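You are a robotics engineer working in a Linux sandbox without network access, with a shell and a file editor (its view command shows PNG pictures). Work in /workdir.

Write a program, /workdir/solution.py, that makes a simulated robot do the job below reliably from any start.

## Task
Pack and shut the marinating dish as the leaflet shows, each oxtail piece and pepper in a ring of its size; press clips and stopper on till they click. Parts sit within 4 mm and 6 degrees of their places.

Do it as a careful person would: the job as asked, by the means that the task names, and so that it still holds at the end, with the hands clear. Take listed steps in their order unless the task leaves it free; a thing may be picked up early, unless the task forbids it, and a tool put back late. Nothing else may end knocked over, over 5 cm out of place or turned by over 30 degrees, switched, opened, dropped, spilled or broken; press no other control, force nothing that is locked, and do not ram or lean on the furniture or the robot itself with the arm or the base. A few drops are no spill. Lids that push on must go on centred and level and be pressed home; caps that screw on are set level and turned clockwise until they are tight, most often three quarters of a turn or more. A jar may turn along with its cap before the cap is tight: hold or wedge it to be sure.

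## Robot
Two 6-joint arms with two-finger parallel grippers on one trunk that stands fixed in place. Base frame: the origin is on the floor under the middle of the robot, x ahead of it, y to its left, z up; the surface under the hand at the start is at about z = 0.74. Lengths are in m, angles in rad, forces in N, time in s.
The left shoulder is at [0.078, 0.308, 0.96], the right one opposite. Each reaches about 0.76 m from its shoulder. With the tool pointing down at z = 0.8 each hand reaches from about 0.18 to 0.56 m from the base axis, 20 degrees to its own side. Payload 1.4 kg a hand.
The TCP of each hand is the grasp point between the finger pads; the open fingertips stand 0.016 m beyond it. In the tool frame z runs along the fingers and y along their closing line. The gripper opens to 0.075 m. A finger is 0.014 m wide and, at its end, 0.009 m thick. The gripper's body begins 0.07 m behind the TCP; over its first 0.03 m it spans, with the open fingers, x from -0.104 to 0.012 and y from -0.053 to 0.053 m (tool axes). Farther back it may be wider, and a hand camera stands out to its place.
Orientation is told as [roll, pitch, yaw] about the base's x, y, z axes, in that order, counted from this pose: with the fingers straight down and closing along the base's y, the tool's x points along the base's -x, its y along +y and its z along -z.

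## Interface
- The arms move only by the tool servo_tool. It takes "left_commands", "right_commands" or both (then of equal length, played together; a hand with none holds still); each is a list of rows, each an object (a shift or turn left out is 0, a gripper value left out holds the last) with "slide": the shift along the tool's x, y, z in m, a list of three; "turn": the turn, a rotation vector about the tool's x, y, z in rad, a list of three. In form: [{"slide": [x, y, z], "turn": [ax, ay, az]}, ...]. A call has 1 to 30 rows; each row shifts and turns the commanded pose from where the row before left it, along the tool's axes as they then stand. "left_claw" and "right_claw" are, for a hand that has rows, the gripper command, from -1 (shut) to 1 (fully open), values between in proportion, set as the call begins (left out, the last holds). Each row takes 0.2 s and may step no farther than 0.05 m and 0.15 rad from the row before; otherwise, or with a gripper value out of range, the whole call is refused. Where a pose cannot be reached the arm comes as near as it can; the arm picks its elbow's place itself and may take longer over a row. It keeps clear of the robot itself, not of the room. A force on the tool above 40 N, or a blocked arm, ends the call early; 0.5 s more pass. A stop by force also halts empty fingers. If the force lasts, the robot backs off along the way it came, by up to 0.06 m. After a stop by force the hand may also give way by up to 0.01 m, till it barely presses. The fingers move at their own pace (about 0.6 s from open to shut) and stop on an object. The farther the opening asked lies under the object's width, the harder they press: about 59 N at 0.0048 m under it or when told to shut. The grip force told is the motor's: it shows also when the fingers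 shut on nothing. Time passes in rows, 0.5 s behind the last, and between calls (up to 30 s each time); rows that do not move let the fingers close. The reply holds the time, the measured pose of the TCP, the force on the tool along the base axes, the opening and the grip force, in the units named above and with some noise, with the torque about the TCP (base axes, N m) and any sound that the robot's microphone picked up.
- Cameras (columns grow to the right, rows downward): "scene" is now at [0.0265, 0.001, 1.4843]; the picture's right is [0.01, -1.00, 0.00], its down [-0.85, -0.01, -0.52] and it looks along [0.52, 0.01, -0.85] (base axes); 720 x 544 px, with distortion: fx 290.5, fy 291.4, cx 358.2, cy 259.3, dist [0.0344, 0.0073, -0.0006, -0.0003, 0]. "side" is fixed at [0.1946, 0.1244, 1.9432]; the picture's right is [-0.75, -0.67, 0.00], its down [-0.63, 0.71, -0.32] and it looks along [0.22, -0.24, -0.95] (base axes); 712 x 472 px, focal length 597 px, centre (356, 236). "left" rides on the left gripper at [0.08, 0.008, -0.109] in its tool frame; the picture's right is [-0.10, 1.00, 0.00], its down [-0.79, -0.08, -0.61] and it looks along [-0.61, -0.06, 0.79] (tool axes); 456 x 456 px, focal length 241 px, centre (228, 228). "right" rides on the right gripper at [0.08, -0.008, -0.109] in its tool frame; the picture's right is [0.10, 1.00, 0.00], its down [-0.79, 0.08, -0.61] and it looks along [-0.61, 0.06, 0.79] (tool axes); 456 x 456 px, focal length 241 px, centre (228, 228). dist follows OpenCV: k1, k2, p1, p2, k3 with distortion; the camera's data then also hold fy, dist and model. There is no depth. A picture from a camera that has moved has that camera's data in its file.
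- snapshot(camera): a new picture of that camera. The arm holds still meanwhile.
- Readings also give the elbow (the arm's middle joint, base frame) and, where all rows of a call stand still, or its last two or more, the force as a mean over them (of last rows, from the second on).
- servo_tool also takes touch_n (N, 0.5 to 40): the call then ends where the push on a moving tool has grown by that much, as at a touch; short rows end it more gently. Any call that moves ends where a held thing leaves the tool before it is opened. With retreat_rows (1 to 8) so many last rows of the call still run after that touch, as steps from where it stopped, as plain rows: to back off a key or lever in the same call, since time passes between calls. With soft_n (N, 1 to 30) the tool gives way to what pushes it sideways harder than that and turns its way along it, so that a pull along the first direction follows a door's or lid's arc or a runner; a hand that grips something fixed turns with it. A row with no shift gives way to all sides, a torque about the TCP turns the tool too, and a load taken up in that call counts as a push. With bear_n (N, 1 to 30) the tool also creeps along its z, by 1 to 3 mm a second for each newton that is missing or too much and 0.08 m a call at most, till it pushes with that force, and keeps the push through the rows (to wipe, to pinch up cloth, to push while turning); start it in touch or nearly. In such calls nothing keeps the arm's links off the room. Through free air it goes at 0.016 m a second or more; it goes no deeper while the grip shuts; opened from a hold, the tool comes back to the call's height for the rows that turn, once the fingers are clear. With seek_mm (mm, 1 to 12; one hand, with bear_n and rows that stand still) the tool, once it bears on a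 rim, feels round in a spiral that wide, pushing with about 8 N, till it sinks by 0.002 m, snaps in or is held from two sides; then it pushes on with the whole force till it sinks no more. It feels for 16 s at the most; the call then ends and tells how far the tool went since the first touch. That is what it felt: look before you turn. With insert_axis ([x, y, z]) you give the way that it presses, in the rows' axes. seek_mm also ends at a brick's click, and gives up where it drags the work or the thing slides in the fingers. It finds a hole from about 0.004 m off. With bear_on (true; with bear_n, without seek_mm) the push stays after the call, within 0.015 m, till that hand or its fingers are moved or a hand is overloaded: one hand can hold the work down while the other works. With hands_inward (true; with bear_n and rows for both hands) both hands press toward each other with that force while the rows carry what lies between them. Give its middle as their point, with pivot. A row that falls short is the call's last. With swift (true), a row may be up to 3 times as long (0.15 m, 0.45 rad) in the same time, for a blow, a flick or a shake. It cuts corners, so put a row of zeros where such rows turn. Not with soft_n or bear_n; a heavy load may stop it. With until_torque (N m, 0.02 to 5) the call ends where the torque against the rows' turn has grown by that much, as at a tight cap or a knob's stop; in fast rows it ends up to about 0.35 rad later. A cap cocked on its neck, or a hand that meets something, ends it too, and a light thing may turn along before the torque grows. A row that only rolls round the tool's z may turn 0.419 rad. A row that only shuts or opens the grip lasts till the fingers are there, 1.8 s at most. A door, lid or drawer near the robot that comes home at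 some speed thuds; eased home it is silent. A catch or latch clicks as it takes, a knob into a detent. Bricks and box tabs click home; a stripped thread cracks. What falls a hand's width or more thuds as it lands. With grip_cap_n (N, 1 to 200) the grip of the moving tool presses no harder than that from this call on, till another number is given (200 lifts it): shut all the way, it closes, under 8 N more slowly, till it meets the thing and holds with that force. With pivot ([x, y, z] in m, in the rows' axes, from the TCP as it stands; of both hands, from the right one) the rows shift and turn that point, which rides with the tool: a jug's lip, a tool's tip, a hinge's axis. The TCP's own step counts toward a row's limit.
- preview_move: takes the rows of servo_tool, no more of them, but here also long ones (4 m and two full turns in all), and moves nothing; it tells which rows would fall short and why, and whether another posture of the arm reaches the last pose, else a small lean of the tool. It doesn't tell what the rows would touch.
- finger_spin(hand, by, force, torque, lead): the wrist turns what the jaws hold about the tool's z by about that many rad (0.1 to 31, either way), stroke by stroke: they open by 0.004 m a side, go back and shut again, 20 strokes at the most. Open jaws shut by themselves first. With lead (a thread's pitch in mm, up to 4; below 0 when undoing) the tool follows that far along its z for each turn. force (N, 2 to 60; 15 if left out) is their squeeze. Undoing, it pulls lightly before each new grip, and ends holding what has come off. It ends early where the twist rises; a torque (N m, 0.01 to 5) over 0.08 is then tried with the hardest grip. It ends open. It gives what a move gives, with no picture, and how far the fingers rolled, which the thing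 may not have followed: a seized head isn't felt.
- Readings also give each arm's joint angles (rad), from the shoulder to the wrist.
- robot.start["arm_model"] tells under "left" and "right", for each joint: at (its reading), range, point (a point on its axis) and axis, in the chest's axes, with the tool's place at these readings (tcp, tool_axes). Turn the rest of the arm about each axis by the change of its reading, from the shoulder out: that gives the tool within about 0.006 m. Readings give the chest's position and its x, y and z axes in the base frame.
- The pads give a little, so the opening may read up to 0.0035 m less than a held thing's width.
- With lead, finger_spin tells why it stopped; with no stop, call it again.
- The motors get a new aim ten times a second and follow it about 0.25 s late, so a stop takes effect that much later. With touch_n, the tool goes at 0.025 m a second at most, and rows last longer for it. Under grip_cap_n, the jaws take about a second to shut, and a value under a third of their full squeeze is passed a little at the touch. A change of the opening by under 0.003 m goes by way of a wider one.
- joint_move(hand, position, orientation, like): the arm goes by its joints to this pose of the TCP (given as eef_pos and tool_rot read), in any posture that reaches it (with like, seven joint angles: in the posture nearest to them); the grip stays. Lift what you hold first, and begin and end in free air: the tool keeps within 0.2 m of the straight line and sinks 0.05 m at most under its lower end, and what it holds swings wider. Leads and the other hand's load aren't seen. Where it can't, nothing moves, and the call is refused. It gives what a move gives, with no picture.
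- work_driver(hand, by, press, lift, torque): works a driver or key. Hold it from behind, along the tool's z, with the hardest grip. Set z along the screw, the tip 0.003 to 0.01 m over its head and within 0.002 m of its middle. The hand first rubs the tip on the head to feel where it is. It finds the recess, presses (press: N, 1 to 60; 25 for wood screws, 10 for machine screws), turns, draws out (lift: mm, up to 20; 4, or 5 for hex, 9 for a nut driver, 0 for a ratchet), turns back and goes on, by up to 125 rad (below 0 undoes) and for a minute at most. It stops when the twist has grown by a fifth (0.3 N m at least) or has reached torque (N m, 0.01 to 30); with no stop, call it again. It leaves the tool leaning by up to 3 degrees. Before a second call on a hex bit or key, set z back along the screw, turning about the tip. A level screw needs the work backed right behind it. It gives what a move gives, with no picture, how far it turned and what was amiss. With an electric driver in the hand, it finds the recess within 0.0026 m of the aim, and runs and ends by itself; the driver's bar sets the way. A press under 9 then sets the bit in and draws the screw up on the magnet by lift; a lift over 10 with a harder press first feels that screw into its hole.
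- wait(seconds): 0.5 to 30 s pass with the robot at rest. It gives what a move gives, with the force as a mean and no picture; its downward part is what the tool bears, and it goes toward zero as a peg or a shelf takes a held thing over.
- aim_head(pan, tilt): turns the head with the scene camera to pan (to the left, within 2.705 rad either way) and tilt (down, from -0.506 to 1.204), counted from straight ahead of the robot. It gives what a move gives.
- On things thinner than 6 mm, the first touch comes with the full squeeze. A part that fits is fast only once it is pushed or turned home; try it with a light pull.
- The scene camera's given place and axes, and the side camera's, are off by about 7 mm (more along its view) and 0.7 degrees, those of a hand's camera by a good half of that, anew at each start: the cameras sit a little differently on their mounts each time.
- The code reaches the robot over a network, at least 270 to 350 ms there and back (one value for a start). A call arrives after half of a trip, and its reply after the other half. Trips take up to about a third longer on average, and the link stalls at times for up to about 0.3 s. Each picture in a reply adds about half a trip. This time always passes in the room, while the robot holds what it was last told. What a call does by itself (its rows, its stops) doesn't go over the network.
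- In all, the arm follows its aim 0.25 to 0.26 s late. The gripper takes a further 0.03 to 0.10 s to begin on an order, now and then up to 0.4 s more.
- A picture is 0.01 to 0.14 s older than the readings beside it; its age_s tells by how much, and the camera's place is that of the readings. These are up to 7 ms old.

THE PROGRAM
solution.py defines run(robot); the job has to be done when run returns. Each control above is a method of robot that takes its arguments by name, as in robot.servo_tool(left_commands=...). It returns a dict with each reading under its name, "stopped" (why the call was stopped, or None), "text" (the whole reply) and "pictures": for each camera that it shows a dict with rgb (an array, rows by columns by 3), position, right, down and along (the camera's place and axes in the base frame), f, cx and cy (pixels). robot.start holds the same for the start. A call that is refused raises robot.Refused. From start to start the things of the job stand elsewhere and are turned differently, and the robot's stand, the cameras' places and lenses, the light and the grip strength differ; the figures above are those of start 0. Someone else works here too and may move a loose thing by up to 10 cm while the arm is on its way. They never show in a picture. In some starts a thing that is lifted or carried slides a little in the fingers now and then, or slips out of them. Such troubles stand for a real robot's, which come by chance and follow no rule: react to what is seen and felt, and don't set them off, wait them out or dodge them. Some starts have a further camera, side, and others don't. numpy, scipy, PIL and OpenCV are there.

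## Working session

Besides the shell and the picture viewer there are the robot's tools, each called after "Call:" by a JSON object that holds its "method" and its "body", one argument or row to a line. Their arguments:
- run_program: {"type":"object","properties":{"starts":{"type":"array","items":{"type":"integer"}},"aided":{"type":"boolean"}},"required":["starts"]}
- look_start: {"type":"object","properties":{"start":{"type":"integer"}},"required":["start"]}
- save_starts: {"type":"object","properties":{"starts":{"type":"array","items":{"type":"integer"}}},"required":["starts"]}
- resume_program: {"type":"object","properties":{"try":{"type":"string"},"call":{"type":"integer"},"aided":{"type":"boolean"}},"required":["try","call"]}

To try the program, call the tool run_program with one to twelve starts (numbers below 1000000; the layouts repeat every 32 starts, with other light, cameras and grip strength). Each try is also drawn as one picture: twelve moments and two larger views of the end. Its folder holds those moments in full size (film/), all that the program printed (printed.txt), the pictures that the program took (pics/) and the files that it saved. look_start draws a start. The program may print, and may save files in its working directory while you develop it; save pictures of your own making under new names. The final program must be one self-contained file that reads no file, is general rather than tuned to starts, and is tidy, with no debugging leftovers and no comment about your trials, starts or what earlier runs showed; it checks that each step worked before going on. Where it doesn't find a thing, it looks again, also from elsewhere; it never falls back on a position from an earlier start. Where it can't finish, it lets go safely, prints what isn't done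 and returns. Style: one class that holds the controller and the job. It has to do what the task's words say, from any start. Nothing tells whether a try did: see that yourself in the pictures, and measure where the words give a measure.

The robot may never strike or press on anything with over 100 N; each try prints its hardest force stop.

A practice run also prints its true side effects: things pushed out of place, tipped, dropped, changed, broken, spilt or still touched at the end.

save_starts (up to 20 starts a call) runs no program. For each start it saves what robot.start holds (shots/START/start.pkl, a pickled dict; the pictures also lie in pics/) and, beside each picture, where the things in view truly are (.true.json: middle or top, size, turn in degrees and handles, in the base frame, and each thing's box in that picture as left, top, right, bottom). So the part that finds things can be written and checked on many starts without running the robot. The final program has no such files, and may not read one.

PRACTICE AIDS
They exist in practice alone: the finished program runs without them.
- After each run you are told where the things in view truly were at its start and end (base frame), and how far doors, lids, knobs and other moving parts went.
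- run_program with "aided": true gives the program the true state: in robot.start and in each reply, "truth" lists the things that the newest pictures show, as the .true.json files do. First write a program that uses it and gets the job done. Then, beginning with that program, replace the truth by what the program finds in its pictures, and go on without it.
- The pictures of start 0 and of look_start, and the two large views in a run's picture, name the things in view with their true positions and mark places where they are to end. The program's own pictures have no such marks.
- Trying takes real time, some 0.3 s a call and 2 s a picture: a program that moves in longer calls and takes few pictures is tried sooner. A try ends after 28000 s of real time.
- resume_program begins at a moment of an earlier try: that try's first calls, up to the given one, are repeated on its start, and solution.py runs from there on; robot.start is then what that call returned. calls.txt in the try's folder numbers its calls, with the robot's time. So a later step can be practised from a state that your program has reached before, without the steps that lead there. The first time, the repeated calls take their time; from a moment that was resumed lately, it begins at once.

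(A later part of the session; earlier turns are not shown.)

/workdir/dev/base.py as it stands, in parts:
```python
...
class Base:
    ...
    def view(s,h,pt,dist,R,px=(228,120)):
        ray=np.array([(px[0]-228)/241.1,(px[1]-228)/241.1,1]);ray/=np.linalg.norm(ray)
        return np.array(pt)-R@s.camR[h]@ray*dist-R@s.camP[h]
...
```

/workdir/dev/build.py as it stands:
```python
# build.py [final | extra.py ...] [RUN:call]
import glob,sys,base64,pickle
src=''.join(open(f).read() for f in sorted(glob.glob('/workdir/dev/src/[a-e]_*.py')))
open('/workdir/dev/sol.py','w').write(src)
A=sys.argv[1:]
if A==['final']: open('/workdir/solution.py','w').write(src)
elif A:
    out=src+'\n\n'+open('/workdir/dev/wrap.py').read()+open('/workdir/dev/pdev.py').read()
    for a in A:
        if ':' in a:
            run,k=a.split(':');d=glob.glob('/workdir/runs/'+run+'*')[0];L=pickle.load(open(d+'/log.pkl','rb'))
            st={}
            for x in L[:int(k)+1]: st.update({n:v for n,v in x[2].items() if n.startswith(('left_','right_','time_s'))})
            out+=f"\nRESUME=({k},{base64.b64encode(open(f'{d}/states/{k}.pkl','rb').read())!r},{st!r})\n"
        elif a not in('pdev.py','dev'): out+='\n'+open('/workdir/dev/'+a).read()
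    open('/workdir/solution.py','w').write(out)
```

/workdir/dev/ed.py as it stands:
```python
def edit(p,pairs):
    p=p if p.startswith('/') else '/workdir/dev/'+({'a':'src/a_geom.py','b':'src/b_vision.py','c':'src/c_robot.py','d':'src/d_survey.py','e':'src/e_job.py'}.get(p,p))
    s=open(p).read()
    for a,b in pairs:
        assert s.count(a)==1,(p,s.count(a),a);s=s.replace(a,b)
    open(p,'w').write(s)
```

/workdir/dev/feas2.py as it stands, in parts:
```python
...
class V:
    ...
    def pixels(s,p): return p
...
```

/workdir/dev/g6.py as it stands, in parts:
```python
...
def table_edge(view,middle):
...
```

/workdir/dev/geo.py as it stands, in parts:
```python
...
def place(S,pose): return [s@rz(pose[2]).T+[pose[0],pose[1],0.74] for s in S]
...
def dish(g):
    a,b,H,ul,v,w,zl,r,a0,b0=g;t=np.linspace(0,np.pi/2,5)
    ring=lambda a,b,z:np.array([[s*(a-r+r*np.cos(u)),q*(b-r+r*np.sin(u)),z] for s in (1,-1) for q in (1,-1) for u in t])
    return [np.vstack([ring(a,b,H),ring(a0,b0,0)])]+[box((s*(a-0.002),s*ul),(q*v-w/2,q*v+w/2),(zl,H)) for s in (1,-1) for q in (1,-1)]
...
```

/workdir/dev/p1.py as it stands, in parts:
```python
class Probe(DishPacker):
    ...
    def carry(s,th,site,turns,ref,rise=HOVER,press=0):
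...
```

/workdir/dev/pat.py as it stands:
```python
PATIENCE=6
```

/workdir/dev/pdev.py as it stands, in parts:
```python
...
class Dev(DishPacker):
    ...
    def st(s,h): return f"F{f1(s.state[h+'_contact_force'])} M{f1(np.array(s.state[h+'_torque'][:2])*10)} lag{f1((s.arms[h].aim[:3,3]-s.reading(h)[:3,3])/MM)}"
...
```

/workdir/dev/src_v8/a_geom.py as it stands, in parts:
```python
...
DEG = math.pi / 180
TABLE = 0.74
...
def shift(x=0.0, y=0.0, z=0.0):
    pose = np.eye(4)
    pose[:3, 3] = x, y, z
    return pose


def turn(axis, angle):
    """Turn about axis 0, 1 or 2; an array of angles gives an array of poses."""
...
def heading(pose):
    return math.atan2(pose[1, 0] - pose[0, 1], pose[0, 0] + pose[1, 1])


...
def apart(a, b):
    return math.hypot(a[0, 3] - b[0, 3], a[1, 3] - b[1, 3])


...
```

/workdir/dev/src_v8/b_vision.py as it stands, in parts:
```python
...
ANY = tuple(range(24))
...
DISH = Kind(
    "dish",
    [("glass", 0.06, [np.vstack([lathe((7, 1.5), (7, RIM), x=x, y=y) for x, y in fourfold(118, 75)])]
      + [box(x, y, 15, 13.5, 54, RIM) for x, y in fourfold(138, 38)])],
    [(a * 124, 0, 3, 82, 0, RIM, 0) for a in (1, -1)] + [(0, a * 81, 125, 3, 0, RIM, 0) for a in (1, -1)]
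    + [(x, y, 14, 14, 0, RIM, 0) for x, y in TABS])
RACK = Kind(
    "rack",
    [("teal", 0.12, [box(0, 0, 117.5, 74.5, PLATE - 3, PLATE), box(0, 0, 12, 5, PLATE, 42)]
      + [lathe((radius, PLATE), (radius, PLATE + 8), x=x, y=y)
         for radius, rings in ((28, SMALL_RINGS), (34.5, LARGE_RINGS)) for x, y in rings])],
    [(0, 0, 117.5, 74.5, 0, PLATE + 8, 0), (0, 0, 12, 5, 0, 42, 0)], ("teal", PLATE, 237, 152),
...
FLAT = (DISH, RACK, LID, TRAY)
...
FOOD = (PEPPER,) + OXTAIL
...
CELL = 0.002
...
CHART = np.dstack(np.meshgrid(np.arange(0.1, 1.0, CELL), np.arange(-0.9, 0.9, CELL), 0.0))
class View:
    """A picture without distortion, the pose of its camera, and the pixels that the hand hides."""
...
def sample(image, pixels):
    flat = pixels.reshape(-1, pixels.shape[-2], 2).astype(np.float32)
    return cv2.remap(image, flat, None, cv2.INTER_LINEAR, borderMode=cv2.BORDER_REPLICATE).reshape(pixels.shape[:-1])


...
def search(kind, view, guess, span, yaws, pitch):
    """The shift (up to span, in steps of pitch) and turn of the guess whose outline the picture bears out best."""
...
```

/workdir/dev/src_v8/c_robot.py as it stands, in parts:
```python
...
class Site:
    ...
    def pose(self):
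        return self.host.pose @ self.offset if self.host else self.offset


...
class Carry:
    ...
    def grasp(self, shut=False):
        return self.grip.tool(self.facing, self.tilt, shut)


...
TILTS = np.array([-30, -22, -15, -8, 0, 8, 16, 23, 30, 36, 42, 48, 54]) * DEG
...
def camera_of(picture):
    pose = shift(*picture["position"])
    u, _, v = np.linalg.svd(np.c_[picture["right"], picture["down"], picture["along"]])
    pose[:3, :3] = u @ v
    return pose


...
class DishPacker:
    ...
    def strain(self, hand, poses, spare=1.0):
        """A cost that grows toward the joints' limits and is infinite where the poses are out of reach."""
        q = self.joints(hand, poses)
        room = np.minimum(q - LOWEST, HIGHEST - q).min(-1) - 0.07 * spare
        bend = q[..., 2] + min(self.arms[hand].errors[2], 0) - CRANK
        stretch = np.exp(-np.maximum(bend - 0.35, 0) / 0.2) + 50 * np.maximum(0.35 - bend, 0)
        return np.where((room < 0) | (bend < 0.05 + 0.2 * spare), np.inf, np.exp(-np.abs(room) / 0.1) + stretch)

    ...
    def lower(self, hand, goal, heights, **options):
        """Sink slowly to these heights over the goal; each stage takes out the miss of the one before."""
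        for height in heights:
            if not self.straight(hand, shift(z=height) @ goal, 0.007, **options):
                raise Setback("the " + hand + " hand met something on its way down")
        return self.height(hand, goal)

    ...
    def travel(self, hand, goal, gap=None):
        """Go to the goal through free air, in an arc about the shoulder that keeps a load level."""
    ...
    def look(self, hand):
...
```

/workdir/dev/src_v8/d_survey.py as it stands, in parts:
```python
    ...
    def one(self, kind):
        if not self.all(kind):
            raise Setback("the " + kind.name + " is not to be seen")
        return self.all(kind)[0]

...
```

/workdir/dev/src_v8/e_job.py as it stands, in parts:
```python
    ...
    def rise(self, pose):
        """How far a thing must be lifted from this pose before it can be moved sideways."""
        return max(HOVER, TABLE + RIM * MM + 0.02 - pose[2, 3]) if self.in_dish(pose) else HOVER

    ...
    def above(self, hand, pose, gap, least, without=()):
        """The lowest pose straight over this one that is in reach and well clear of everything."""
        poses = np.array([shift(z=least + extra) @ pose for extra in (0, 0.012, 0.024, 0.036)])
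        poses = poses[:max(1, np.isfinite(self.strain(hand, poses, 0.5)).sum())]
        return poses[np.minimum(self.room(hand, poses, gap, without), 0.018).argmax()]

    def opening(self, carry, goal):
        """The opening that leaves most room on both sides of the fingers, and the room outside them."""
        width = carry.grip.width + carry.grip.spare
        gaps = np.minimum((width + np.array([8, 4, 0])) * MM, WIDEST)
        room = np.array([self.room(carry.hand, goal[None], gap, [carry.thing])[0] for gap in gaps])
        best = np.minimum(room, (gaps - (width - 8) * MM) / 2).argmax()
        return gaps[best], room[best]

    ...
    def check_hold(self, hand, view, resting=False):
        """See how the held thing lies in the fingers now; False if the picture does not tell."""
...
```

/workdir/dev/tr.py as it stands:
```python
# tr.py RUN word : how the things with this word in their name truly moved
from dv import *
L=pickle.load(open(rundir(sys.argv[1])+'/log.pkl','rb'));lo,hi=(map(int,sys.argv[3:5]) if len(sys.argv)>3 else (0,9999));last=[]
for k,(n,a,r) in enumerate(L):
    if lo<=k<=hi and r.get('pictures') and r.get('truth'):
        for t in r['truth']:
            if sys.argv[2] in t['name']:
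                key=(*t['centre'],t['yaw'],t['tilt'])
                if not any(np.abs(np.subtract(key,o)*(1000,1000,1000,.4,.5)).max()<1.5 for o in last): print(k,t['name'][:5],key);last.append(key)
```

```bash
cd /workdir/dev; sed -n 1,260p src/b_vision.py; cat g6.py; cat sm.sh
```

```text
# ---------------------------------------------------------------- the parts (sizes in mm, origin under the middle)

def box(x, y, half_x, half_y, low, high):
    return np.array([(x + a * half_x, y + b * half_y, z) for a in (1, -1) for b in (1, -1) for z in (low, high)]) * MM


def lathe(*profile, x=0.0, y=0.0, stretch=1.0):
    """The corners of a round solid from (radius, height) pairs; stretch makes it longer along y."""
    t = np.arange(28) * 2 * math.pi / 28
    return np.vstack([np.c_[x + r * np.cos(t), y + stretch * r * np.sin(t), np.full(28, z)] for r, z in profile]) * MM


def crown(radii, heights, top, inset, corners=range(12)):
    """The corners of a flat, uneven solid from the radius and height of its rim at every 30 degrees."""
    t, r, z = np.array([np.arange(12) * 30 * DEG, radii, heights])[:, list(corners)]
    return np.vstack([np.c_[r * np.cos(t), r * np.sin(t), z],
                      np.c_[(r - inset) * np.cos(t), (r - inset) * np.sin(t), np.full(len(t), top)]]) * MM


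def fourfold(x, y):
    return [(a * x, b * y) for a in (1, -1) for b in (1, -1)]


@dataclass(eq=False)
class Grip:
    turns: tuple            # ways in which the hand may face, in 24ths of a turn from the part's x
    width: float
    height: float
    cost: float = 0.0
    spare: float = 8        # how much wider the jaws must be as they come down
    skew: float = 0.0       # a turn and a roll of the hand that the part follows as the jaws shut
    roll: float = 0.0
    beyond: float = 0.0     # how far past the part's middle the fingers are
    plain: "Grip" = None    # for a makeshift, the grip that it ends in

    def tool(self, facing, tilt, shut=False):
        """The tool's pose in the frame of the part."""
        askew = np.eye(4) if shut else turn(2, self.skew) @ turn(0, self.roll)
        return turn(2, facing) @ shift(self.beyond * MM, 0, self.height * MM) @ askew @ turn(1, -tilt) @ DOWN @ shift(z=-PINCH)


def with_makeshifts(grips, skews, rolls=(), offsets=()):
    """These grips, and askew ones that serve to bring a part out of a tight or far place."""
    return grips + tuple(
        replace(grip, cost=grip.cost + 5 * abs(skew) / max(skews) + abs(roll) / 3 + beyond / 2, skew=skew * DEG, roll=roll * DEG,
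                spare=8 + 0.45 * abs(skew) + 0.15 * abs(roll), beyond=beyond, plain=grip)
        for grip in grips for skew in (0, *skews, *np.negative(skews)) for roll in (0, *rolls) for beyond in (0, *offsets)
        if (skew or roll or beyond) and not (roll and beyond))


@dataclass(eq=False)
class Kind:
    name: str
    layers: list            # (colour, least step of that colour at an edge, convex solids that show it)
    bulk: list              # (x, y, half x, half y, low, high, corner radius) of the room it takes
    patch: tuple = None     # (colour, its height, its length, its width) as seen from above
    grips: tuple = ()
    turns: tuple = (0, 12)  # turns that leave it as well placed, in 24ths
    swing: float = 6 * DEG  # how far its heading may be off in the head's picture
    force: float = 200.0
    holes: np.ndarray = None


ANY = tuple(range(24))
ALONG = (23, 0, 1, 11, 12, 13)
FLOOR, RIM, PLATE, LID_UNDER, LID_TOP, KNOB_TOP = 6, 60, 7, 8, 12, 34
PEPPER_RINGS, SMALL_RINGS, LARGE_RINGS = [(36, 0), (-36, 0)], [(0, 44), (0, -44)], fourfold(76, 38)
TABS = fourfold(139.5, 38)

DISH = Kind(
    "dish",
    [("glass", 0.06, [np.vstack([lathe((7, 1.5), (7, RIM), x=x, y=y) for x, y in fourfold(118, 75)])]
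      + [box(x, y, 15, 13.5, 54, RIM) for x, y in fourfold(138, 38)])],
    [(a * 124, 0, 3, 82, 0, RIM, 0) for a in (1, -1)] + [(0, a * 81, 125, 3, 0, RIM, 0) for a in (1, -1)]
    + [(x, y, 14, 14, 0, RIM, 0) for x, y in TABS])
RACK = Kind(
    "rack",
    [("teal", 0.12, [box(0, 0, 117.5, 74.5, PLATE - 3, PLATE), box(0, 0, 12, 5, PLATE, 42)]
      + [lathe((radius, PLATE), (radius, PLATE + 8), x=x, y=y)
         for radius, rings in ((28, SMALL_RINGS), (34.5, LARGE_RINGS)) for x, y in rings])],
    [(0, 0, 117.5, 74.5, 0, PLATE + 8, 0), (0, 0, 12, 5, 0, 42, 0)], ("teal", PLATE, 237, 152),
    with_makeshifts((Grip((0, 12), 10, 31), Grip((6, 18), 24, 31, 0.3)), (15, 30)) + (Grip((0, 12), 10, 37, 1.5),),
    holes=np.array([(x + r * math.cos(k * 60 * DEG), y + r * math.sin(k * 60 * DEG), PLATE - 0.2)
                    for x, y in SMALL_RINGS + LARGE_RINGS for k, r in enumerate([13] * 6 + [0])]
                   + [(x, y, PLATE - 0.2) for x, y in PEPPER_RINGS]) * MM)
RING_WALLS = ("shade", 0.12, [lathe((radius, PLATE - 0.5), (radius - 0.6, PLATE + 4.5), x=x, y=y) for radius, rings
                              in ((17.3, PEPPER_RINGS), (27.4, SMALL_RINGS), (33.7, LARGE_RINGS)) for x, y in rings])
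LID = Kind(
    "lid",
    [("teal", 0.10, [lathe((20, LID_TOP), (20, KNOB_TOP))]
      + [box(x + a * 11, y, 1.5, 11.5, LID_TOP, LID_TOP + 3) for x, y in TABS for a in (1, -1)]),
     ("teal", 0.04, [box(a * 117.5, 0, 2, 68, 1, LID_UNDER) for a in (1, -1)]
      + [box(0, a * 74.5, 111, 2, 1, LID_UNDER) for a in (1, -1)]),
     ("glass", 0.03, [box(0, 0, 125, 82, LID_UNDER, LID_TOP)]
      + [box(x, y, 15, 14, LID_UNDER, LID_TOP) for x, y in fourfold(138, 38)])],
    [(0, 0, 125, 82, 0, LID_TOP, 0), (0, 0, 20, 20, 0, KNOB_TOP, 20)] + [(x, y, 14, 14, 0, 15, 0) for x, y in TABS],
    ("teal", 23, 52, 40), (Grip(ANY, 40, 24),))
TRAY = Kind(
    "tray", [("glass", 0.08, [np.vstack([lathe((4, 0), (15, 12), (15, 14), x=x, y=y) for x, y in fourfold(104, 61)])])],
    [(a * 115, 0, 4, 76, 0, 17, 0) for a in (1, -1)] + [(0, a * 72, 119, 4, 0, 17, 0) for a in (1, -1)],
    ("white", 10, 238, 152))
PEPPER = Kind(
    "pepper", [("orange", 0.15, [lathe((8, 0), (12.5, 9), (15, 21), (12, 27), (6, 29))])],
    [(0, 0, 15.5, 15.5, 0, 32, 15.5)], ("orange", 16, 33, 28), (Grip(ANY, 31, 19),), ANY, 0.0, 20)
SMALL = Kind(
    "small oxtail",
    [("curry", 0.1, [crown((18.0, 19.2, 19.8, 14.9, 14.0, 15.1, 19.9, 18.5, 22.3, 17.9, 18.4, 20.4),
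                           (29, 29.5, 33.5, 31.5, 28, 29.5, 29.5, 35, 31.5, 28.5, 32.5, 34.5), 35.4, 4.7)])],
    [(0, 0, 21.5, 19.5, 0, 35, 18)], ("curry", 32, 38, 34),
    (Grip(ANY, 43, 25), Grip(ANY, 43, 25, 0.4, beyond=-3)), ANY, 15 * DEG, 25)
LARGE = Kind(
    "large oxtail",
    [("curry", 0.1, [crown((24.6, 25.3, 20.5, 21.6, 23.4, 24.0, 26.6, 26.3, 16.2, 17.4, 23.9, 25.4),
                           (32, 28.5, 29.5, 30, 32.5, 31, 31.5, 32, 33, 34, 32.5, 33.5), 33.3, 1.9, half)
                     for half in (range(9), (8, 9, 10, 11, 0, 2))])],
    [(0, 0, 28, 23.5, 0, 35, 23)], ("curry", 32, 52, 41),
    (Grip(ALONG, 48, 25), Grip(ANY, 55, 25, 0.7)), ANY, 15 * DEG, 25)
CLIP = Kind(
    "clip", [("blue", 0.2, [box(0, 0, 18.2, 7.1, 16.3, 22.8)] + [box(a * 16.8, 0, 1.4, 7.1, 0.8, 22.8) for a in (1, -1)])],
    [(0, 0, 18.5, 8, 0, 23, 0)], ("blue", 16, 41, 21),
    with_makeshifts((Grip((6, 18), 37, 17),), (13,), (-12, 12), (7,))
    + with_makeshifts((Grip((0, 12), 16, 17, 0.5),), (13, 26, 39, 52), (-12, 12), (7,)),
    swing=24 * DEG)
STOPPER = Kind(
    "stopper", [("red", 0.15, [lathe((11, 12.5), (11, 25)), lathe((5.5, 0), (5.5, 12.5))])],
    [(0, 0, 11, 11, 0, 25, 11)], ("red", 18, 26, 21), (Grip(ANY, 22, 22),), ANY, 0.0)
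FLAT = (DISH, RACK, LID, TRAY)
OXTAIL = (SMALL, LARGE)
FOOD = (PEPPER,) + OXTAIL
CLICKING = (CLIP, STOPPER)

# The leaflet's steps in order: the part, the part that takes it, its seats on that, and how deep it sinks into them.
STEPS = [(RACK, DISH, [shift(z=FLOOR * MM)], (RIM - FLOOR) * MM)]
STEPS += [(kind, RACK, [shift(x * MM, y * MM, PLATE * MM) for x, y in rings], (RIM - FLOOR - PLATE) * MM)
          for kind, rings in zip(FOOD, (PEPPER_RINGS, SMALL_RINGS, LARGE_RINGS))]
STEPS += [(LID, DISH, [shift(z=(RIM - LID_UNDER) * MM)], LID_UNDER * MM),
          (CLIP, LID, [upright(x * MM, y * MM, -6 * MM, 90 * DEG) for x, y in TABS], 16 * MM),
          (STOPPER, LID, [shift(z=21.5 * MM)], 12.5 * MM)]
COUNT = {DISH: 1, TRAY: 1, **{kind: len(seats) for kind, _, seats, _ in STEPS}}


# ---------------------------------------------------------------- pictures

CELL = 0.002
NEAREST = 0.03
CHART = np.dstack(np.meshgrid(np.arange(0.1, 1.0, CELL), np.arange(-0.9, 0.9, CELL), 0.0))


class View:
    """A picture without distortion, the pose of its camera, and the pixels that the hand hides."""

    def __init__(self, picture, camera):
        self.camera, self.focal = camera, picture["f"]
        self.rgb = picture["rgb"]
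        self.centre = np.array([picture["cx"], picture["cy"]]) - 0.5
        if "dist" in picture:
            lens = np.array([[self.focal, 0, self.centre[0]], [0, picture["fy"], self.centre[1]], [0, 0, 1]])
            ideal = lens.copy()
            ideal[1, 1] = self.focal
            self.rgb = cv2.undistort(self.rgb, lens, np.asarray(picture["dist"]), None, ideal)
        self.smooth = cv2.GaussianBlur(self.rgb.astype(np.float32), (0, 0), 0.6) + 6
        self.hues = np.moveaxis(3 * self.smooth / self.smooth.sum(-1, keepdims=True), -1, 0)
        self.hidden = np.ones(self.rgb.shape[:2], np.uint8)
        self.hidden[3:-3, 3:-3] = 0
        self.maps = {}

    def local(self, points):
        return (points - self.camera[:3, 3]) @ self.camera[:3, :3]

    def pixels(self, points):
        local = self.local(points)
        return local[..., :2] / np.maximum(local[..., 2:], 0.005) * self.focal + self.centre

    def on_level(self, pixels, height):
        pixels = np.asarray(pixels, float)
        rays = np.dstack([(np.atleast_2d(pixels)[None] - self.centre) / self.focal, [[1.0] * len(np.atleast_2d(pixels))]])
        rays = rays[0] @ self.camera[:3, :3].T
        points = self.camera[:3, 3] + rays * (height - self.camera[2, 3]) / np.minimum(rays[:, 2:], -0.02)
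        return points.reshape(pixels.shape[:-1] + (3,))

    def hide(self, points):
        """Mark the pixels that the hull of these points covers."""
        hull = cv2.convexHull(np.clip(self.pixels(points), -4000, 4000).astype(np.int32))
        cv2.fillConvexPoly(self.hidden, hull, 1)
        cv2.polylines(self.hidden, [hull], True, 1, 3)

    def shows(self, pixels):
        col, row = (np.clip(np.rint(pixels[..., k]), 0, self.hidden.shape[1 - k] - 1).astype(int) for k in (0, 1))
        return self.hidden[row, col] == 0

    def colour(self, name):
        """How much of that colour each pixel has, whatever its brightness."""
        if name not in self.maps:
            r, g, b = self.hues
            self.maps[name] = {"teal": (g + b) / 2 - r, "glass": np.minimum(b - r, 0.1), "blue": np.maximum(b - g, 0),
                               "red": r - 2 * g + b, "orange": np.maximum(r - 1.5 * g, 0), "curry": g - b,
                               "shade": -np.log(self.smooth[..., 1])}[name]
        return self.maps[name]

    def chart(self, name, height):
        """From above, the cells of CHART at that height which have that colour and no other."""
        r, g, b = self.hues
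        wood = np.median(self.smooth[(r - b > 0.45) & (g > b)], 0)
        grey = np.minimum(0.55 - np.abs(r - b) / (3 * (wood[0] - wood[2]) / wood.sum()), 0.25 - np.abs(r - g))
        tests = {"teal": (g - r - 0.3, b - r - 0.25, 0.2 + g - b), "blue": (b - g - 0.24,),
                 "red": (r - 2 * g + b - 0.65, 0.22 + b - g), "orange": (r - 1.5 * g - 0.28, g - b - 0.22),
                 "curry": (g - b - 0.46, r - g - 0.2, 0.45 + 1.5 * g - r), "grey": (grey,),
                 "white": (grey, self.smooth[..., 2] / wood[2] - 1.5), "wood": (-grey, 0.62 + b - g, g - b - 0.1, 0.75 + g - r, r - g)}
        pixels = self.pixels(CHART + (0, 0, height))
        return ((sample(np.minimum.reduce(tests[name]), pixels) > 0) & self.shows(pixels)).astype(np.uint8)

    def holes(self):
        """The middles of the small spots that are not teal and have teal all round."""
        if "holes" not in self.maps:
            teal = self.smooth[..., 1:].mean(-1) - self.smooth[..., 0]
            around = cv2.morphologyEx(teal, cv2.MORPH_CLOSE, cv2.getStructuringElement(cv2.MORPH_ELLIPSE, (19, 19)))
            depth = (around - teal) / np.maximum(around, 15) * (around > 15)
            _, labels, stats, _ = cv2.connectedComponentsWithStats((depth > 0.38).astype(np.uint8))
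            spots = []
            for label, (x, y, w, h, area) in enumerate(stats):
                inside = min(x, y) > 0 and x + w < depth.shape[1] and y + h < depth.shape[0]
                if label and 4 <= area <= 260 and max(w, h) <= 20 and area >= 0.5 * w * h and inside:
                    window = np.s_[y - 1:y + h + 1, x - 1:x + w + 1]
                    near = cv2.dilate((labels[window] == label).astype(np.uint8), np.ones((3, 3)))
                    m = cv2.moments(np.clip((depth[window] - 0.15) / 0.45, 0, 1) * near)
                    if depth[window].max() > 0.6:
                        spots.append((x - 1 + m["m10"] / m["m00"], y - 1 + m["m01"] / m["m00"]))
            self.maps["holes"] = np.array(spots).reshape(-1, 2)
        return self.maps["holes"]


def sample(image, pixels):
    flat = pixels.reshape(-1, pixels.shape[-2], 2).astype(np.float32)
    return cv2.remap(image, flat, None, cv2.INTER_LINEAR, borderMode=cv2.BORDER_REPLICATE).reshape(pixels.shape[:-1])


def patches(kind, view, foot):
    """Where patches lie that could be this part, standing at that height: (how unlike, size, pose), best first."""
    colour, height, length, width = kind.patch
    cells = view.chart(colour, foot + height * MM)
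    disc = cv2.getStructuringElement(cv2.MORPH_ELLIPSE, (9, 9) if colour in ("teal", "white") else (3, 3))
    cells = cv2.morphologyEx(cells, cv2.MORPH_CLOSE, np.ones((3, 3)))
    cv2.drawContours(cells, cv2.findContours(cells, cv2.RETR_EXTERNAL, cv2.CHAIN_APPROX_SIMPLE)[0], -1, 1, cv2.FILLED)
    found = []
    for contour in cv2.findContours(cv2.morphologyEx(cells, cv2.MORPH_OPEN, disc), cv2.RETR_EXTERNAL, cv2.CHAIN_APPROX_SIMPLE)[0]:
        m = cv2.moments(cv2.convexHull(contour))
        if m["m00"] > 4:
            spread, axes = np.linalg.eigh(np.array([[m["mu20"], m["mu11"]], [m["mu11"], m["mu02"]]]) / m["m00"])
            sides = np.sqrt(spread[::-1]) * (3.5 if length > 100 else 4) * CELL + CELL
            unlike = np.linalg.norm(np.log(sides / (length * MM, width * MM)))
            x, y = CHART[0, 0, :2] + np.array([m["m10"], m["m01"]]) / m["m00"] * CELL
            found.append((unlike, math.sqrt(sides.prod()), upright(x, y, foot, math.atan2(axes[1, 1], axes[0, 1]))))
    return sorted(found, key=lambda entry: entry[0])


def leaflet_feet(view):
    """The middles of the lower edges of the leaflets: long edges with the table before them and paper behind."""
    grey = view.chart("grey", TABLE).astype(np.float32)
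from dv import *
import os
def table_edge(view,middle):
    xs=np.arange(0.1,middle[0]-0.08,0.002);ys=np.arange(-0.3,0.5,0.004)
    best=None
    for slope in np.arange(-0.12,0.121,0.015):
        P=np.dstack(np.broadcast_arrays(xs[None]+slope*ys[:,None],middle[1]+ys[:,None],TABLE));px=view.pixels(P)
        c=np.log(np.dstack([sample(view.smooth[...,k].copy(),px) for k in range(3)]))
        c=np.dstack([c[...,0],2*(c[...,0]-c[...,2])])
        d=np.median(c[:,4:]-c[:,:-4],0).sum(1)
        k=d.argmax()
        if best is None or d[k]>best[0]: best=(d[k],xs[k+2],slope,d)
    return best
ims=[]
for n in sorted(map(int,os.listdir('/workdir/shots'))):
    st=pickle.load(open(f'/workdir/shots/{n}/start.pkl','rb'));p=st['pictures']['scene'];v=View(p,camera_of(p))
    T=[]
    for f in glob.glob(f'/workdir/shots/{n}/pics/*.true.json'):
        j=json.load(open(f));T+=j if isinstance(j,list) else j.get('things',j)
    D=next(t['centre'] for t in T if 'dish' in t['name']);lo=min(t['centre'][0] for t in T if kindof(t))
    b=table_edge(v,D);print(n,'%.2f e-dish %.3f slope %.2f lo-e %.3f'%(b[0],b[1]-D[0],b[2],lo-b[1]),end=' | ')
    top=np.stack([sample(v.rgb[...,c].copy(),v.pixels(CHART[100:700:2,:170:2]+(0,0,TABLE))) for c in range(3)],-1)
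    for r in range(0,300,6): top[r,int(np.clip((b[1]+b[2]*(CHART[100+2*r,0,1]-D[1])-.1)/.004,0,84))]=(0,255,0)
    im=np.ascontiguousarray(top.transpose(1,0,2)[::-1,::-1]);cv2.putText(im,str(n),(2,12),0,.4,(0,255,255));ims.append(im)
save(grid(ims,5))
#!/bin/bash
# sm.sh RUN : short account of a run
grep "PLAN\|SETBACK\|EXCEPTION\|CORRECT\|PRESS\|pop\|reach\|force\|would" /workdir/runs/$1*/notes.txt | sed -e 's/\.[0-9]\b//g' -e 's/ cpu.*//' -e 's/ oxtail//' -e 's/ spin.*skew/ skew/' -e 's/ spin.*//' -e 's/ 7[0-9][0-9]\]/]/g' -e 's/PLAN //' -e 's/ [0-9]*s / /' | cut -c1-130
grep INSPECTED /workdir/runs/$1*/notes.txt | tail -1 | cut -c1-200
```

```bash
cd /workdir/dev; cat > /tmp/ed1.py <<'EOF'
from ed import edit
edit('b',[('''"white": (grey, self.smooth[..., 2] / wood[2] - 1.5), "wood": (-grey, 0.62 + b - g, g - b - 0.1, 0.75 + g - r, r - g)}''',
'''"white": (grey, self.smooth[..., 2] / wood[2] - 1.5),
                 "wood": (-grey, 0.62 + b - g, g - b - 0.1, 0.75 + g - r, r - g, self.smooth[..., 0] / wood[0] - 0.45)}'''),
('''def leaflet_feet(view):''','''def table_edge(view, dish):
    """The x of the table's near edge: before the dish, the picture turns from floor to brighter and redder wood."""
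    cells = CHART[np.abs(CHART[:, 0, 1] - dish[1, 3] - 0.1) < 0.4][:, CHART[0, :, 0] < max(dish[0, 3] - 0.08, 0.12)]
    woody = sample(3 * np.log(view.smooth[..., 0]) - 2 * np.log(view.smooth[..., 2]), view.pixels(cells + (0, 0, TABLE)))
    return cells[0, np.median(woody[:, 4:] - woody[:, :-4], 0).argmax() + 2, 0]


def leaflet_feet(view):''')])
edit('d',[('''            kept = list(dict.fromkeys(seen + old if everywhere else old + seen))[:wanted]
''','''            moved = [thing for thing in seen if everywhere and any(apart(thing.pose, known.pose) < 0.2 for known in old)]
            kept = list(dict.fromkeys(moved + old + seen))[:wanted]
''')])
edit('e',[('''        slant = 0 if thing.kind in FLAT else 2 * (np.maximum(34 * DEG + TILTS, 0) / (52 * DEG)) ** 6
''','''        slant = 0 if thing.kind in FLAT else 2 * (np.maximum(34 * DEG + TILTS, 0) / (52 * DEG)) ** 6
        slant = (TILTS / (25 * DEG)) ** 2 if thing.kind is RACK else slant
'''),
('''                cv2.fillConvexPoly(free, cv2.convexHull(np.rint(own / CELL).astype(np.int32)), 1)
''','''                cv2.fillConvexPoly(free, cv2.convexHull(np.rint(own / CELL).astype(np.int32)), 1)
                free &= CHART[..., 0] > table_edge(view, self.one(DISH).pose) + 0.008
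'''),
('''            return place[2] + sum(min(((reach[hand] - 0.36) / 0.17) ** 2 for hand in hands) for hands in (takers, leavers))
''','''            return place[2] + sum(min(cost + ((reach[hand] - 0.36) / 0.17) ** 2 for hand, cost in hands) for hands in (takers, leavers))
'''),
('''        takers, leavers = ({hand for (hand, _), cost in tables.items() if np.isfinite(cost).any()} for tables in (taking, leaving))
''','''        takers, leavers = ([(hand, cost.min()) for (hand, _), cost in tables.items() if np.isfinite(cost).any()]
                           for tables in (taking, leaving))
'''),
('''    def check_hold(self, hand, view, resting=False):''','''    def check_hold(self, hand, view, resting=False, askew=0.0):'''),
('''        spread = along @ np.diag([0.004, across, 0.002, tips / 3, tips, 0])
''','''        twist = max(twist, abs(askew) / 2)
        spread = along @ np.diag([0.004, across, 0.002, tips / 3, tips, 0])
'''),
('''        start = search(looks, view, guess, 0.008, np.arange(-2, 3) * twist, 0.002)
''','''        start = search(looks, view, guess, 0.008, np.linspace(-2, 2, 21 if askew else 5) * twist, 0.002)
'''),
('''        goal = site @ turn(2, carry.spin) @ np.linalg.inv(arm.in_hand)
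        if carry.thing.kind.turns == ANY:
            goal = site @ turn(2, carry.spin) @ carry.grasp(shut=True)
            goal = shift(*(site - goal @ arm.in_hand)[:3, 3]) @ goal
''','''        if carry.grip.skew:         # it need not have followed the jaws
            self.check_hold(hand, self.look(hand), askew=carry.grip.skew)
        goal = site @ turn(2, carry.spin) @ np.linalg.inv(arm.in_hand)
        if carry.thing.kind.turns == ANY or carry.grip.skew and not np.isfinite(self.strain(hand, goal, 0.6)):
            goal = site @ turn(2, carry.spin) @ carry.grasp(shut=True)
            goal = shift(*(site - goal @ arm.in_hand)[:3, 3]) @ goal
            carry.spin = heading(goal @ arm.in_hand) - heading(site)
'''),
('''        for sway in (0, 0, 3, 5):
            self.lower(hand, goal, (depth + 0.024, depth + 0.012))
''','''        aimed, hint, untried = goal, np.zeros(3), list(carry.site.pose()[:3, :3] @ (x, y, 0) for x, y in AROUND)
        for sway in (0, 0, 3, 3, 5, 5):
            self.lower(hand, goal, (depth + 0.024, depth + 0.012))
'''),
('''            goal = shift(*np.array([y, -x]) * (0.0015 if lid else 0.0025) / (math.hypot(x, y) + 0.01)) @ goal
''','''            hint += np.array([y, -x, 0]) / (math.hypot(x, y) + 0.05)
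            way = untried.pop(np.argmax([hint @ way / np.linalg.norm(way) for way in untried]))
            goal = shift(*way * (0.0015 if lid else 0.0035)) @ aimed
'''),
('''        gap, _ = self.opening(carry, tool)
        self.travel(hand, self.above(hand, tool, gap, self.rise(thing.pose), [thing]), gap)
''','''        gap = self.arms[hand].held_gap + RELEASE if thing.kind in FOOD else self.opening(carry, tool)[0]
        self.travel(hand, self.above(hand, tool, gap, self.rise(thing.pose), [thing]), gap)
'''),
('''gap=arm.held_gap + 0.011)''','''gap=arm.held_gap + RELEASE)'''),
('''min((2.0 if kind is RACK else 2.3) + 0.35 * thing.tries, 3.4)''','''min((2.0 if kind is RACK else 2.5) + 0.3 * thing.tries, 3.4)'''),
])
edit('c',[('''HOVER = 0.045
''','''AROUND = [(x, y) for x in (-1, 0, 1) for y in (-1, 0, 1) if x or y]
HOVER = 0.045
RELEASE = 0.011     # by how much the jaws open to let go
''')])
edit('e',[('''list(carry.site.pose()[:3, :3] @ (x, y, 0) for x, y in AROUND)''','''[carry.site.pose()[:3, :2] @ way for way in AROUND]''')])
EOF
PYTHONPATH=. python /tmp/ed1.py; python build.py; cat feas2.py; ls /workdir/runs | tail -5; python tr.py 031*74* clip 2>&1 | head -20 | cut -c1-160
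```

```text
# offline: plan the whole job on the 32 layouts, from the true places
from dv import *
def tp(t):
    P=tpose(t);return P@turn(2,math.pi/2) if kindof(t) in (CLIP,LARGE,SMALL) else P
class R:
    def __init__(s,st): s.start=st
class V:
    def __init__(s,P): s.P=P
    def chart(s,c,h):
        if c=='white': return np.zeros(CHART.shape[:2],np.uint8)
        f=(CHART[...,0]>max(.17,s.P.one(DISH).pose[0,3]-.17))&(CHART[...,0]<s.P.one(DISH).pose[0,3]+.25)&(CHART[...,1]>-.6)&(CHART[...,1]<.45)
        f=f.astype(np.uint8)
        for t in s.P.things: cv2.fillConvexPoly(f,cv2.convexHull(np.rint((apply(t.pose,t.hull())[:,:2]-CHART[0,0,:2])/CELL).astype(np.int32)),0)
        return f
    def pixels(s,p): return p
    def on_level(s,p,h): return p
class P(DishPacker):
    def survey(s): return V(s)
for n in map(int,sys.argv[1:]):
    st=pickle.load(open(f'/workdir/shots/{n}/start.pkl','rb'));T={}
    for f in glob.glob(f'/workdir/shots/{n}/pics/*.true.json'):
        j=json.load(open(f));j=j if isinstance(j,list) else j.get('things',j)
        for t in j: T[t['name'],tuple(t['centre'])]=t
    s=P(R(st));t0=time.time();s.things=[Thing(kindof(t),tp(t)) for t in T.values() if kindof(t)]
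    on=[t for t in s.all(*OXTAIL) if t.pose[2,3]>.742]
    if on: s.things.append(Thing(TRAY,upright(*np.mean([t.pose[:2,3] for t in on],0),TABLE-.012,math.pi/2)))
    D=s.one(DISH).pose
    s.leaflets=[Block(shift(D[0,3]+.25,D[1,3],TABLE)@turn(1,31*DEG)@shift(0.05,0,0.15),np.array([0.05,0.21,0.15]))]
    print(n,end=' ')
    for kind,host,offs,depth in STEPS:
        print('|',end='')
        for it in range(10):
            filled=[t.seat.offset for t in s.all(kind) if t.seat]
            seats=[Site(s.one(host),o,depth,True) for o in offs if not any(o is f for f in filled)]
            if not seats or not s.loose(kind): break
            try: c=s.plan(s.loose(kind),seats)
            except Setback:
                print('FAIL',kind.name,[t.pose[:2,3].round(2).tolist() for t in s.loose(kind)],end=' ')
                for t,q in zip(s.loose(kind),seats): t.seat=q;t.pose=q.pose()
                break
            if c.slide is not None:
                m=mmdeg(between(s.one(DISH).pose,c.slide));print('SLIDE',c.hand[0],'%.0f'%c.cost,((c.slide-s.one(DISH).pose)[:2,3]*1e3).round(),m[5],end=' ');s.slid=s.slid@np.linalg.solve(s.one(DISH).pose,c.slide);s.update(s.one(DISH),c.slide);continue
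            G=c.thing.pose@c.grasp();H=c.site.pose()@turn(2,c.spin)@c.grasp(True);bend=s.joints(c.hand,np.array([G,shift(z=s.rise(c.thing.pose))@G,H,shift(z=s.rise(c.site.pose()))@H]))[:,2].min()-CRANK
            print('B%.2f'%bend if bend<.5 else '',end='')
            print(f"{c.hand[0]}{'' if c.site.final else '>'}{'*%.0f,%.0f:'%(c.grip.skew/DEG,c.grip.roll/DEG) if c.grip.plain else ''}{c.cost:.0f}/{c.tilt/DEG:.0f}",end=' ')
            c.thing.pose=c.site.pose()@turn(2,c.spin)
            if c.site.final: c.thing.seat=c.site
    print('%.0fs'%(time.time()-t0))
030_start73
030_start74
031_start67
031_start74
031_start81
0 lid c (0.596, -0.39, 0.751, -11.0, 0)
0 lid c (0.545, -0.187, 0.751, 47.0, 0)
0 lid c (0.6, -0.21, 0.751, -103.0, 0)
0 lid c (0.533, -0.408, 0.751, -74.0, 0)
493 lid c (0.444, -0.116, 0.846, 90.0, 0)
496 lid c (0.443, -0.111, 0.821, 90.0, 0)
498 lid c (0.443, -0.112, 0.806, 90.0, 1)
504 lid c (0.444, -0.111, 0.799, 90.0, 0)
504 lid c (0.594, -0.099, 0.751, 45.0, 0)
519 lid c (0.439, -0.384, 0.844, -89.0, 1)
522 lid c (0.444, -0.389, 0.823, -90.0, 0)
525 lid c (0.443, -0.389, 0.809, -90.0, 0)
533 lid c (0.444, -0.389, 0.799, -90.0, 0)
545 lid c (0.369, -0.106, 0.854, 90.0, 0)
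548 lid c (0.367, -0.11, 0.815, 90.0, 0)
550 lid c (0.368, -0.11, 0.803, 90.0, 0)
556 lid c (0.368, -0.111, 0.799, 90.0, 0)
565 lid c (0.303, -0.521, 0.805, 15.0, 1)
576 lid c (0.301, -0.523, 0.751, 15.0, 0)
583 lid c (0.363, -0.388, 0.847, -89.0, 2)
```

```bash
cd /workdir/dev; python - <<'EOF'
s=open('feas2.py').read()
s=s.replace("    D=s.one(DISH).pose\n","    D=s.one(DISH).pose\n    import sol;pic=st['pictures']['scene'];E=table_edge(View(pic,camera_of(pic)),D);sol.table_edge=lambda v,d:E\n")
open('feas2.py','w').write(s)
EOF
head -12 dv.py; (timeout 560 python feas2.py $(seq 0 15) > f_a.txt 2>&1 &) ; timeout 560 python feas2.py $(seq 16 31) > f_b.txt 2>&1; sleep 10; cat f_a.txt f_b.txt | cut -c1-260
```

```text
from sol import *
import pickle,glob,json,time,sys
np.set_printoptions(precision=3,suppress=True,linewidth=170)
KINDS={'clip':CLIP,'dish':DISH,'rack':RACK,'lid':LID,'pepper':PEPPER,'small':SMALL,'large':LARGE,'stopper':STOPPER}
def kindof(t): return next((v for k,v in KINDS.items() if k in t['name']),None)
def tpose(t): return upright(*t['centre'][:2],t['foot_top_z'][0],t['yaw']*DEG)
def rundir(run): return (glob.glob(f'/workdir/runs/{run}') or sorted(glob.glob(f'/workdir/runs/{run}*')))[0]
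def load(run,n='log'):
    L=pickle.load(open(rundir(run)+f'/{n}.pkl','rb'))
    if n=='log':
        for _,_,x in L:
            for p in x.get('pictures',{}).values():
16 |B0.35l2/0 |r2/0 r2/0 |l5/16 l4/8 |l5/-8 r4/0 B0.41l5/0 l3/-8 |r0/0 |B0.39r3/0 r2/0 r2/0 l>*26,0:6/-8 l2/0 |r2/0 10s
17 |l>5/36 r0/0 |r>6/30 r2/0 r>4/23 r2/0 |B0.36r5/16 r4/16 |r3/-8 B0.37r>10/36 r4/0 l14/30 r>8/30 r4/0 |r0/0 |B0.36r>*-13,0:7/23 r2/0 B0.33r>9/23 r3/8 r>*-13,0:10/-22 r2/0 r7/16 |l>8/36 r3/0 19s
18 |B0.45l>4/30 r0/0 |B0.31r4/-8 B0.40r>5/23 r2/0 |r3/8 l>6/0 r6/23 |B0.46r6/0 r4/0 l>5/16 r4/-8 l>5/16 r4/-8 |r0/0 |r5/16 r5/8 r2/8 r2/0 |B0.35r5/8 13s
19 |l3/23 |r2/0 r2/0 |r4/8 r3/8 |l4/0 r3/0 l3/-8 l>5/0 r5/0 |r0/0 |r5/16 r2/8 r2/8 r2/0 |r>6/30 r2/0 11s
20 |l2/16 |r2/0 l>5/23 l2/0 |B0.36r4/8 l3/16 |B0.34l6/-8 r4/0 l3/-8 l3/-8 |r0/0 |r3/8 r2/0 r>*-26,0:4/0 r2/0 l>5/-15 l2/0 |r3/0 13s
21 |l0/8 |B0.43r2/0 l2/0 |l4/8 r3/8 |r4/0 B0.38l3/-8 l3/-8 l3/-8 |r0/0 |r2/8 r2/0 r2/0 r>3/0 r2/0 |r3/0 12s
22 |l>7/42 r0/0 |B0.33r>7/30 r2/0 r>4/23 r2/0 |r3/8 r>5/-8 r4/8 |r5/0 l>16/23 B0.34r>8/30 r3/-8 r>8/30 r4/0 r>5/23 r3/-8 |r0/0 |r6/16 r2/0 B0.36r>*39,0:10/30 r2/0 r>6/23 r3/8 |r2/0 18s
23 |l3/23 |l5/16 r>7/36 r2/0 |l4/16 r>5/23 r3/8 |B0.37l5/-8 l5/-8 r4/0 l4/0 |r0/0 |r5/16 r2/0 r>7/23 r2/0 r>9/30 B0.33r4/8 |B0.33r5/-8 13s
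24 |l3/23 |r2/0 r2/0 |r4/16 l3/16 |B0.35l4/-8 r4/0 l3/-8 l3/-8 |r0/0 |l3/8 r2/0 B0.36r>4/0 r2/0 SLIDE r 2 [ 14. -21.] -0.0 r>3/-8 r2/0 |r3/0 38s
25 |B0.44l5/30 |B0.33r5/-15 r2/0 |r3/8 SLIDE r 3 [22. 13.] 0.0 r3/16 |B0.37r5/-8 r3/0 l>6/0 r5/0 l>5/8 r5/0 |r0/0 |r5/16 r5/8 r4/-8 r2/8 |B0.45r3/0 15s
26 |l3/23 |r2/0 l>4/-15 l2/0 |r4/16 r3/8 |l5/0 l3/-8 r3/-8 l>5/0 r5/0 |r0/0 |r4/16 r2/0 B0.45r>*13,0:4/0 r2/0 SLIDE r 2 [25.  0.] 0.0 r>*13,0:4/8 r2/0 |B0.45r3/0 42s
27 |B0.49l>4/30 r0/0 |r3/-8 B0.47r2/0 |r4/16 r3/8 |r5/0 r4/0 l>3/8 r3/-8 l>3/8 r3/-8 |r0/0 |B0.46r4/-8 l3/8 r>7/30 r2/0 r>3/8 r2/0 |B0.44r3/0 11s
28 |l>6/42 r0/0 |B0.34r4/-8 B0.48r3/-8 |r4/8 r3/8 |B0.35r4/0 r3/-8 l>6/16 B0.48r5/0 l>6/16 B0.48r5/0 |r0/0 |r2/8 r2/8 B0.35r>*13,0:7/23 r2/0 r>5/23 r2/0 |B0.44r3/0 12s
29 |B0.49l1/8 |r2/0 r>6/30 r2/0 |B0.37r4/8 l3/16 |B0.33l4/-8 l3/-8 l3/-8 l>8/30 r5/0 |r0/0 |r5/8 r4/16 B0.36l4/8 r3/-8 |B0.40r3/0 9s
30 |l2/16 |l3/8 B0.49r2/0 |r4/8 r3/8 |l3/-8 l3/-8 r3/-8 l>7/-22 r4/0 |r0/0 |r4/0 r2/0 r2/0 r>*-13,0:4/0 l2/0 |r2/0 13s
31 |B0.49l>4/30 r0/0 |r3/8 r>5/23 r3/0 |r4/16 r3/8 |r5/0 r3/-8 B0.47l>8/8 B0.41l>12/30 B0.29r7/0 r>5/16 r3/-8 |r0/0 |B0.42r5/16 B0.42r3/8 r2/0 r>4/8 r2/0 |r2/0 14s
```

```bash
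cd /workdir/dev; sleep 45; cat f_a.txt | cut -c1-260; python build.py pat.py
```

```text
0 |B0.41l>5/36 r0/0 |B0.49r5/16 r4/-15 |r4/8 l>5/0 r5/8 |r4/0 l>14/23 r>6/23 B0.35r6/-8 r4/0 r>5/23 r3/-8 |r0/0 |B0.43r>*13,12:8/-8 r2/0 r>13/48 r2/0 B0.47r>*-39,0:14/48 r2/0 r>*-13,0:6/16 r3/8 |B0.38r>5/23 r2/0 20s
1 |B0.46l>4/30 r0/0 |r3/0 r3/0 |r3/8 l>4/8 r3/16 |B0.41r6/0 r3/-8 B0.45l>5/16 r3/-8 l>6/0 r5/0 |r0/0 |B0.43r6/-15 B0.42r5/-15 r2/8 r>4/8 r2/0 |B0.43r4/-8 12s
2 |l3/23 |r2/0 r>4/23 r2/0 |r4/16 r3/8 |B0.49r5/0 r4/0 l4/0 l3/-8 |r0/0 |r3/-8 r2/0 r2/0 SLIDE r 2 [ 22. -13.] 0.0 r3/8 |r3/0 57s
3 |B0.43l>7/42 r0/0 |r2/0 r>4/23 r2/0 |B0.38l5/16 r5/8 |B0.29l5/-8 l5/0 B0.42l>11/48 r2/-8 r>9/36 r4/0 |r0/0 |B0.40r>*-13,12:11/16 r2/0 B0.40r>*-13,0:8/30 r2/0 r>10/36 l2/0 r>8/30 l4/-15 |B0.45r>9/30 r2/0 19s
4 |B0.42l>5/36 r0/0 |r3/0 B0.39r3/-8 |r4/16 l>4/8 r3/8 |r5/0 r5/0 B0.46r5/-8 r3/-8 |B0.46r1/-8 |B0.41r6/-15 B0.40r3/0 r2/0 r2/0 |r3/0 8s
5 |B0.41l1/8 |r5/0 l2/0 |l3/16 r3/8 |B0.43r6/0 l3/-8 l3/-8 l>7/23 r3/-8 |r0/0 |r5/16 r2/0 r2/0 r>*-39,0:9/8 r2/8 |B0.43r5/-15 11s
6 |l>5/36 r0/0 |r2/0 r>5/23 r2/0 |r3/16 r3/8 |B0.38r6/0 r4/0 r4/-8 r3/-8 |r0/0 |r2/0 r>*-39,0:9/-8 r2/0 r>4/0 r2/0 SLIDE r 2 [25.  0.] 0.0 r>3/0 r2/0 |r3/0 34s
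7 |l>5/36 r0/0 |r2/0 B0.37r>8/36 r2/0 |r4/16 r3/8 |B0.40r5/-8 r4/0 l>7/23 B0.48r5/-8 B0.45r>7/-22 r4/0 |B0.38r4/30 |B0.28r5/8 r4/16 B0.46r>7/30 r2/0 FAIL clip [[0.67, -0.21]] |r3/0 9s
8 |l>5/36 r0/0 |B0.45r>6/30 r2/0 B0.39r>5/23 r2/0 |B0.42r4/8 r4/16 |r3/-8 l>10/23 B0.46r>7/23 r4/0 B0.33r>7/23 r4/0 B0.47r>4/-15 r3/-8 |B0.42r5/36 |B0.48r3/8 r2/0 r>8/36 r2/0 B0.36r>4/8 r2/0 |r>11/48 r2/0 12s
9 |l1/8 |B0.35l4/0 r>6/30 r2/0 |l4/16 l4/8 |B0.35l4/-8 r4/-8 l3/-8 l3/-8 |r0/0 |B0.41r5/8 r4/16 B0.44r3/0 l2/0 |r4/-8 6s
10 |B0.47l>*-30,0:9/42 r0/0 |B0.49r2/0 r>6/30 r2/0 |r3/8 r>5/0 r3/16 |r5/0 r3/-8 r2/-8 l>5/0 r5/0 |r1/0 |B0.40r5/16 B0.48r4/-15 r2/8 r2/0 |r3/0 7s
11 |B0.41l1/8 |r2/0 B0.35l>4/-8 l2/0 |r6/8 l3/16 |r4/-8 l3/-8 l3/-8 l>7/23 r3/-8 |r0/0 |r3/0 r2/8 r2/0 r>5/16 r2/8 |r3/0 8s
12 |r2/16 |r2/0 r2/0 |r4/8 l>3/0 r3/8 |r5/0 l5/0 r4/0 r3/-8 |r0/0 |r4/-8 r2/0 r2/0 FAIL clip [[0.17, -0.15]] |r2/0 31s
13 |B0.48l>3/30 r0/0 |r2/0 r2/0 |r3/8 l>4/0 r4/16 |B0.48r5/0 B0.47r3/-8 r3/-8 l>5/8 r4/0 |r0/0 |r2/8 r2/0 r>*0,-12:8/0 r2/0 r>3/0 r2/0 |B0.37r3/0 15s
14 |l>3/30 r0/0 |r2/0 r2/0 |r4/8 r3/8 |r5/0 B0.39r5/-8 l5/0 r4/0 |r0/0 |r2/0 r2/0 r2/0 r2/0 |r2/0 10s
15 |l>4/30 r0/8 |r>7/36 r2/0 B0.40r>6/30 r2/0 |r5/16 l>6/0 r5/8 |r3/-8 r>12/36 r4/0 l>5/0 r3/-8 r>11/30 B0.26r7/0 |r0/0 |B0.46l4/0 r3/8 B0.42r>*-13,0:12/23 r2/0 r>*0,12:14/-15 B0.45r7/23 |r>4/16 r2/0 19s
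```

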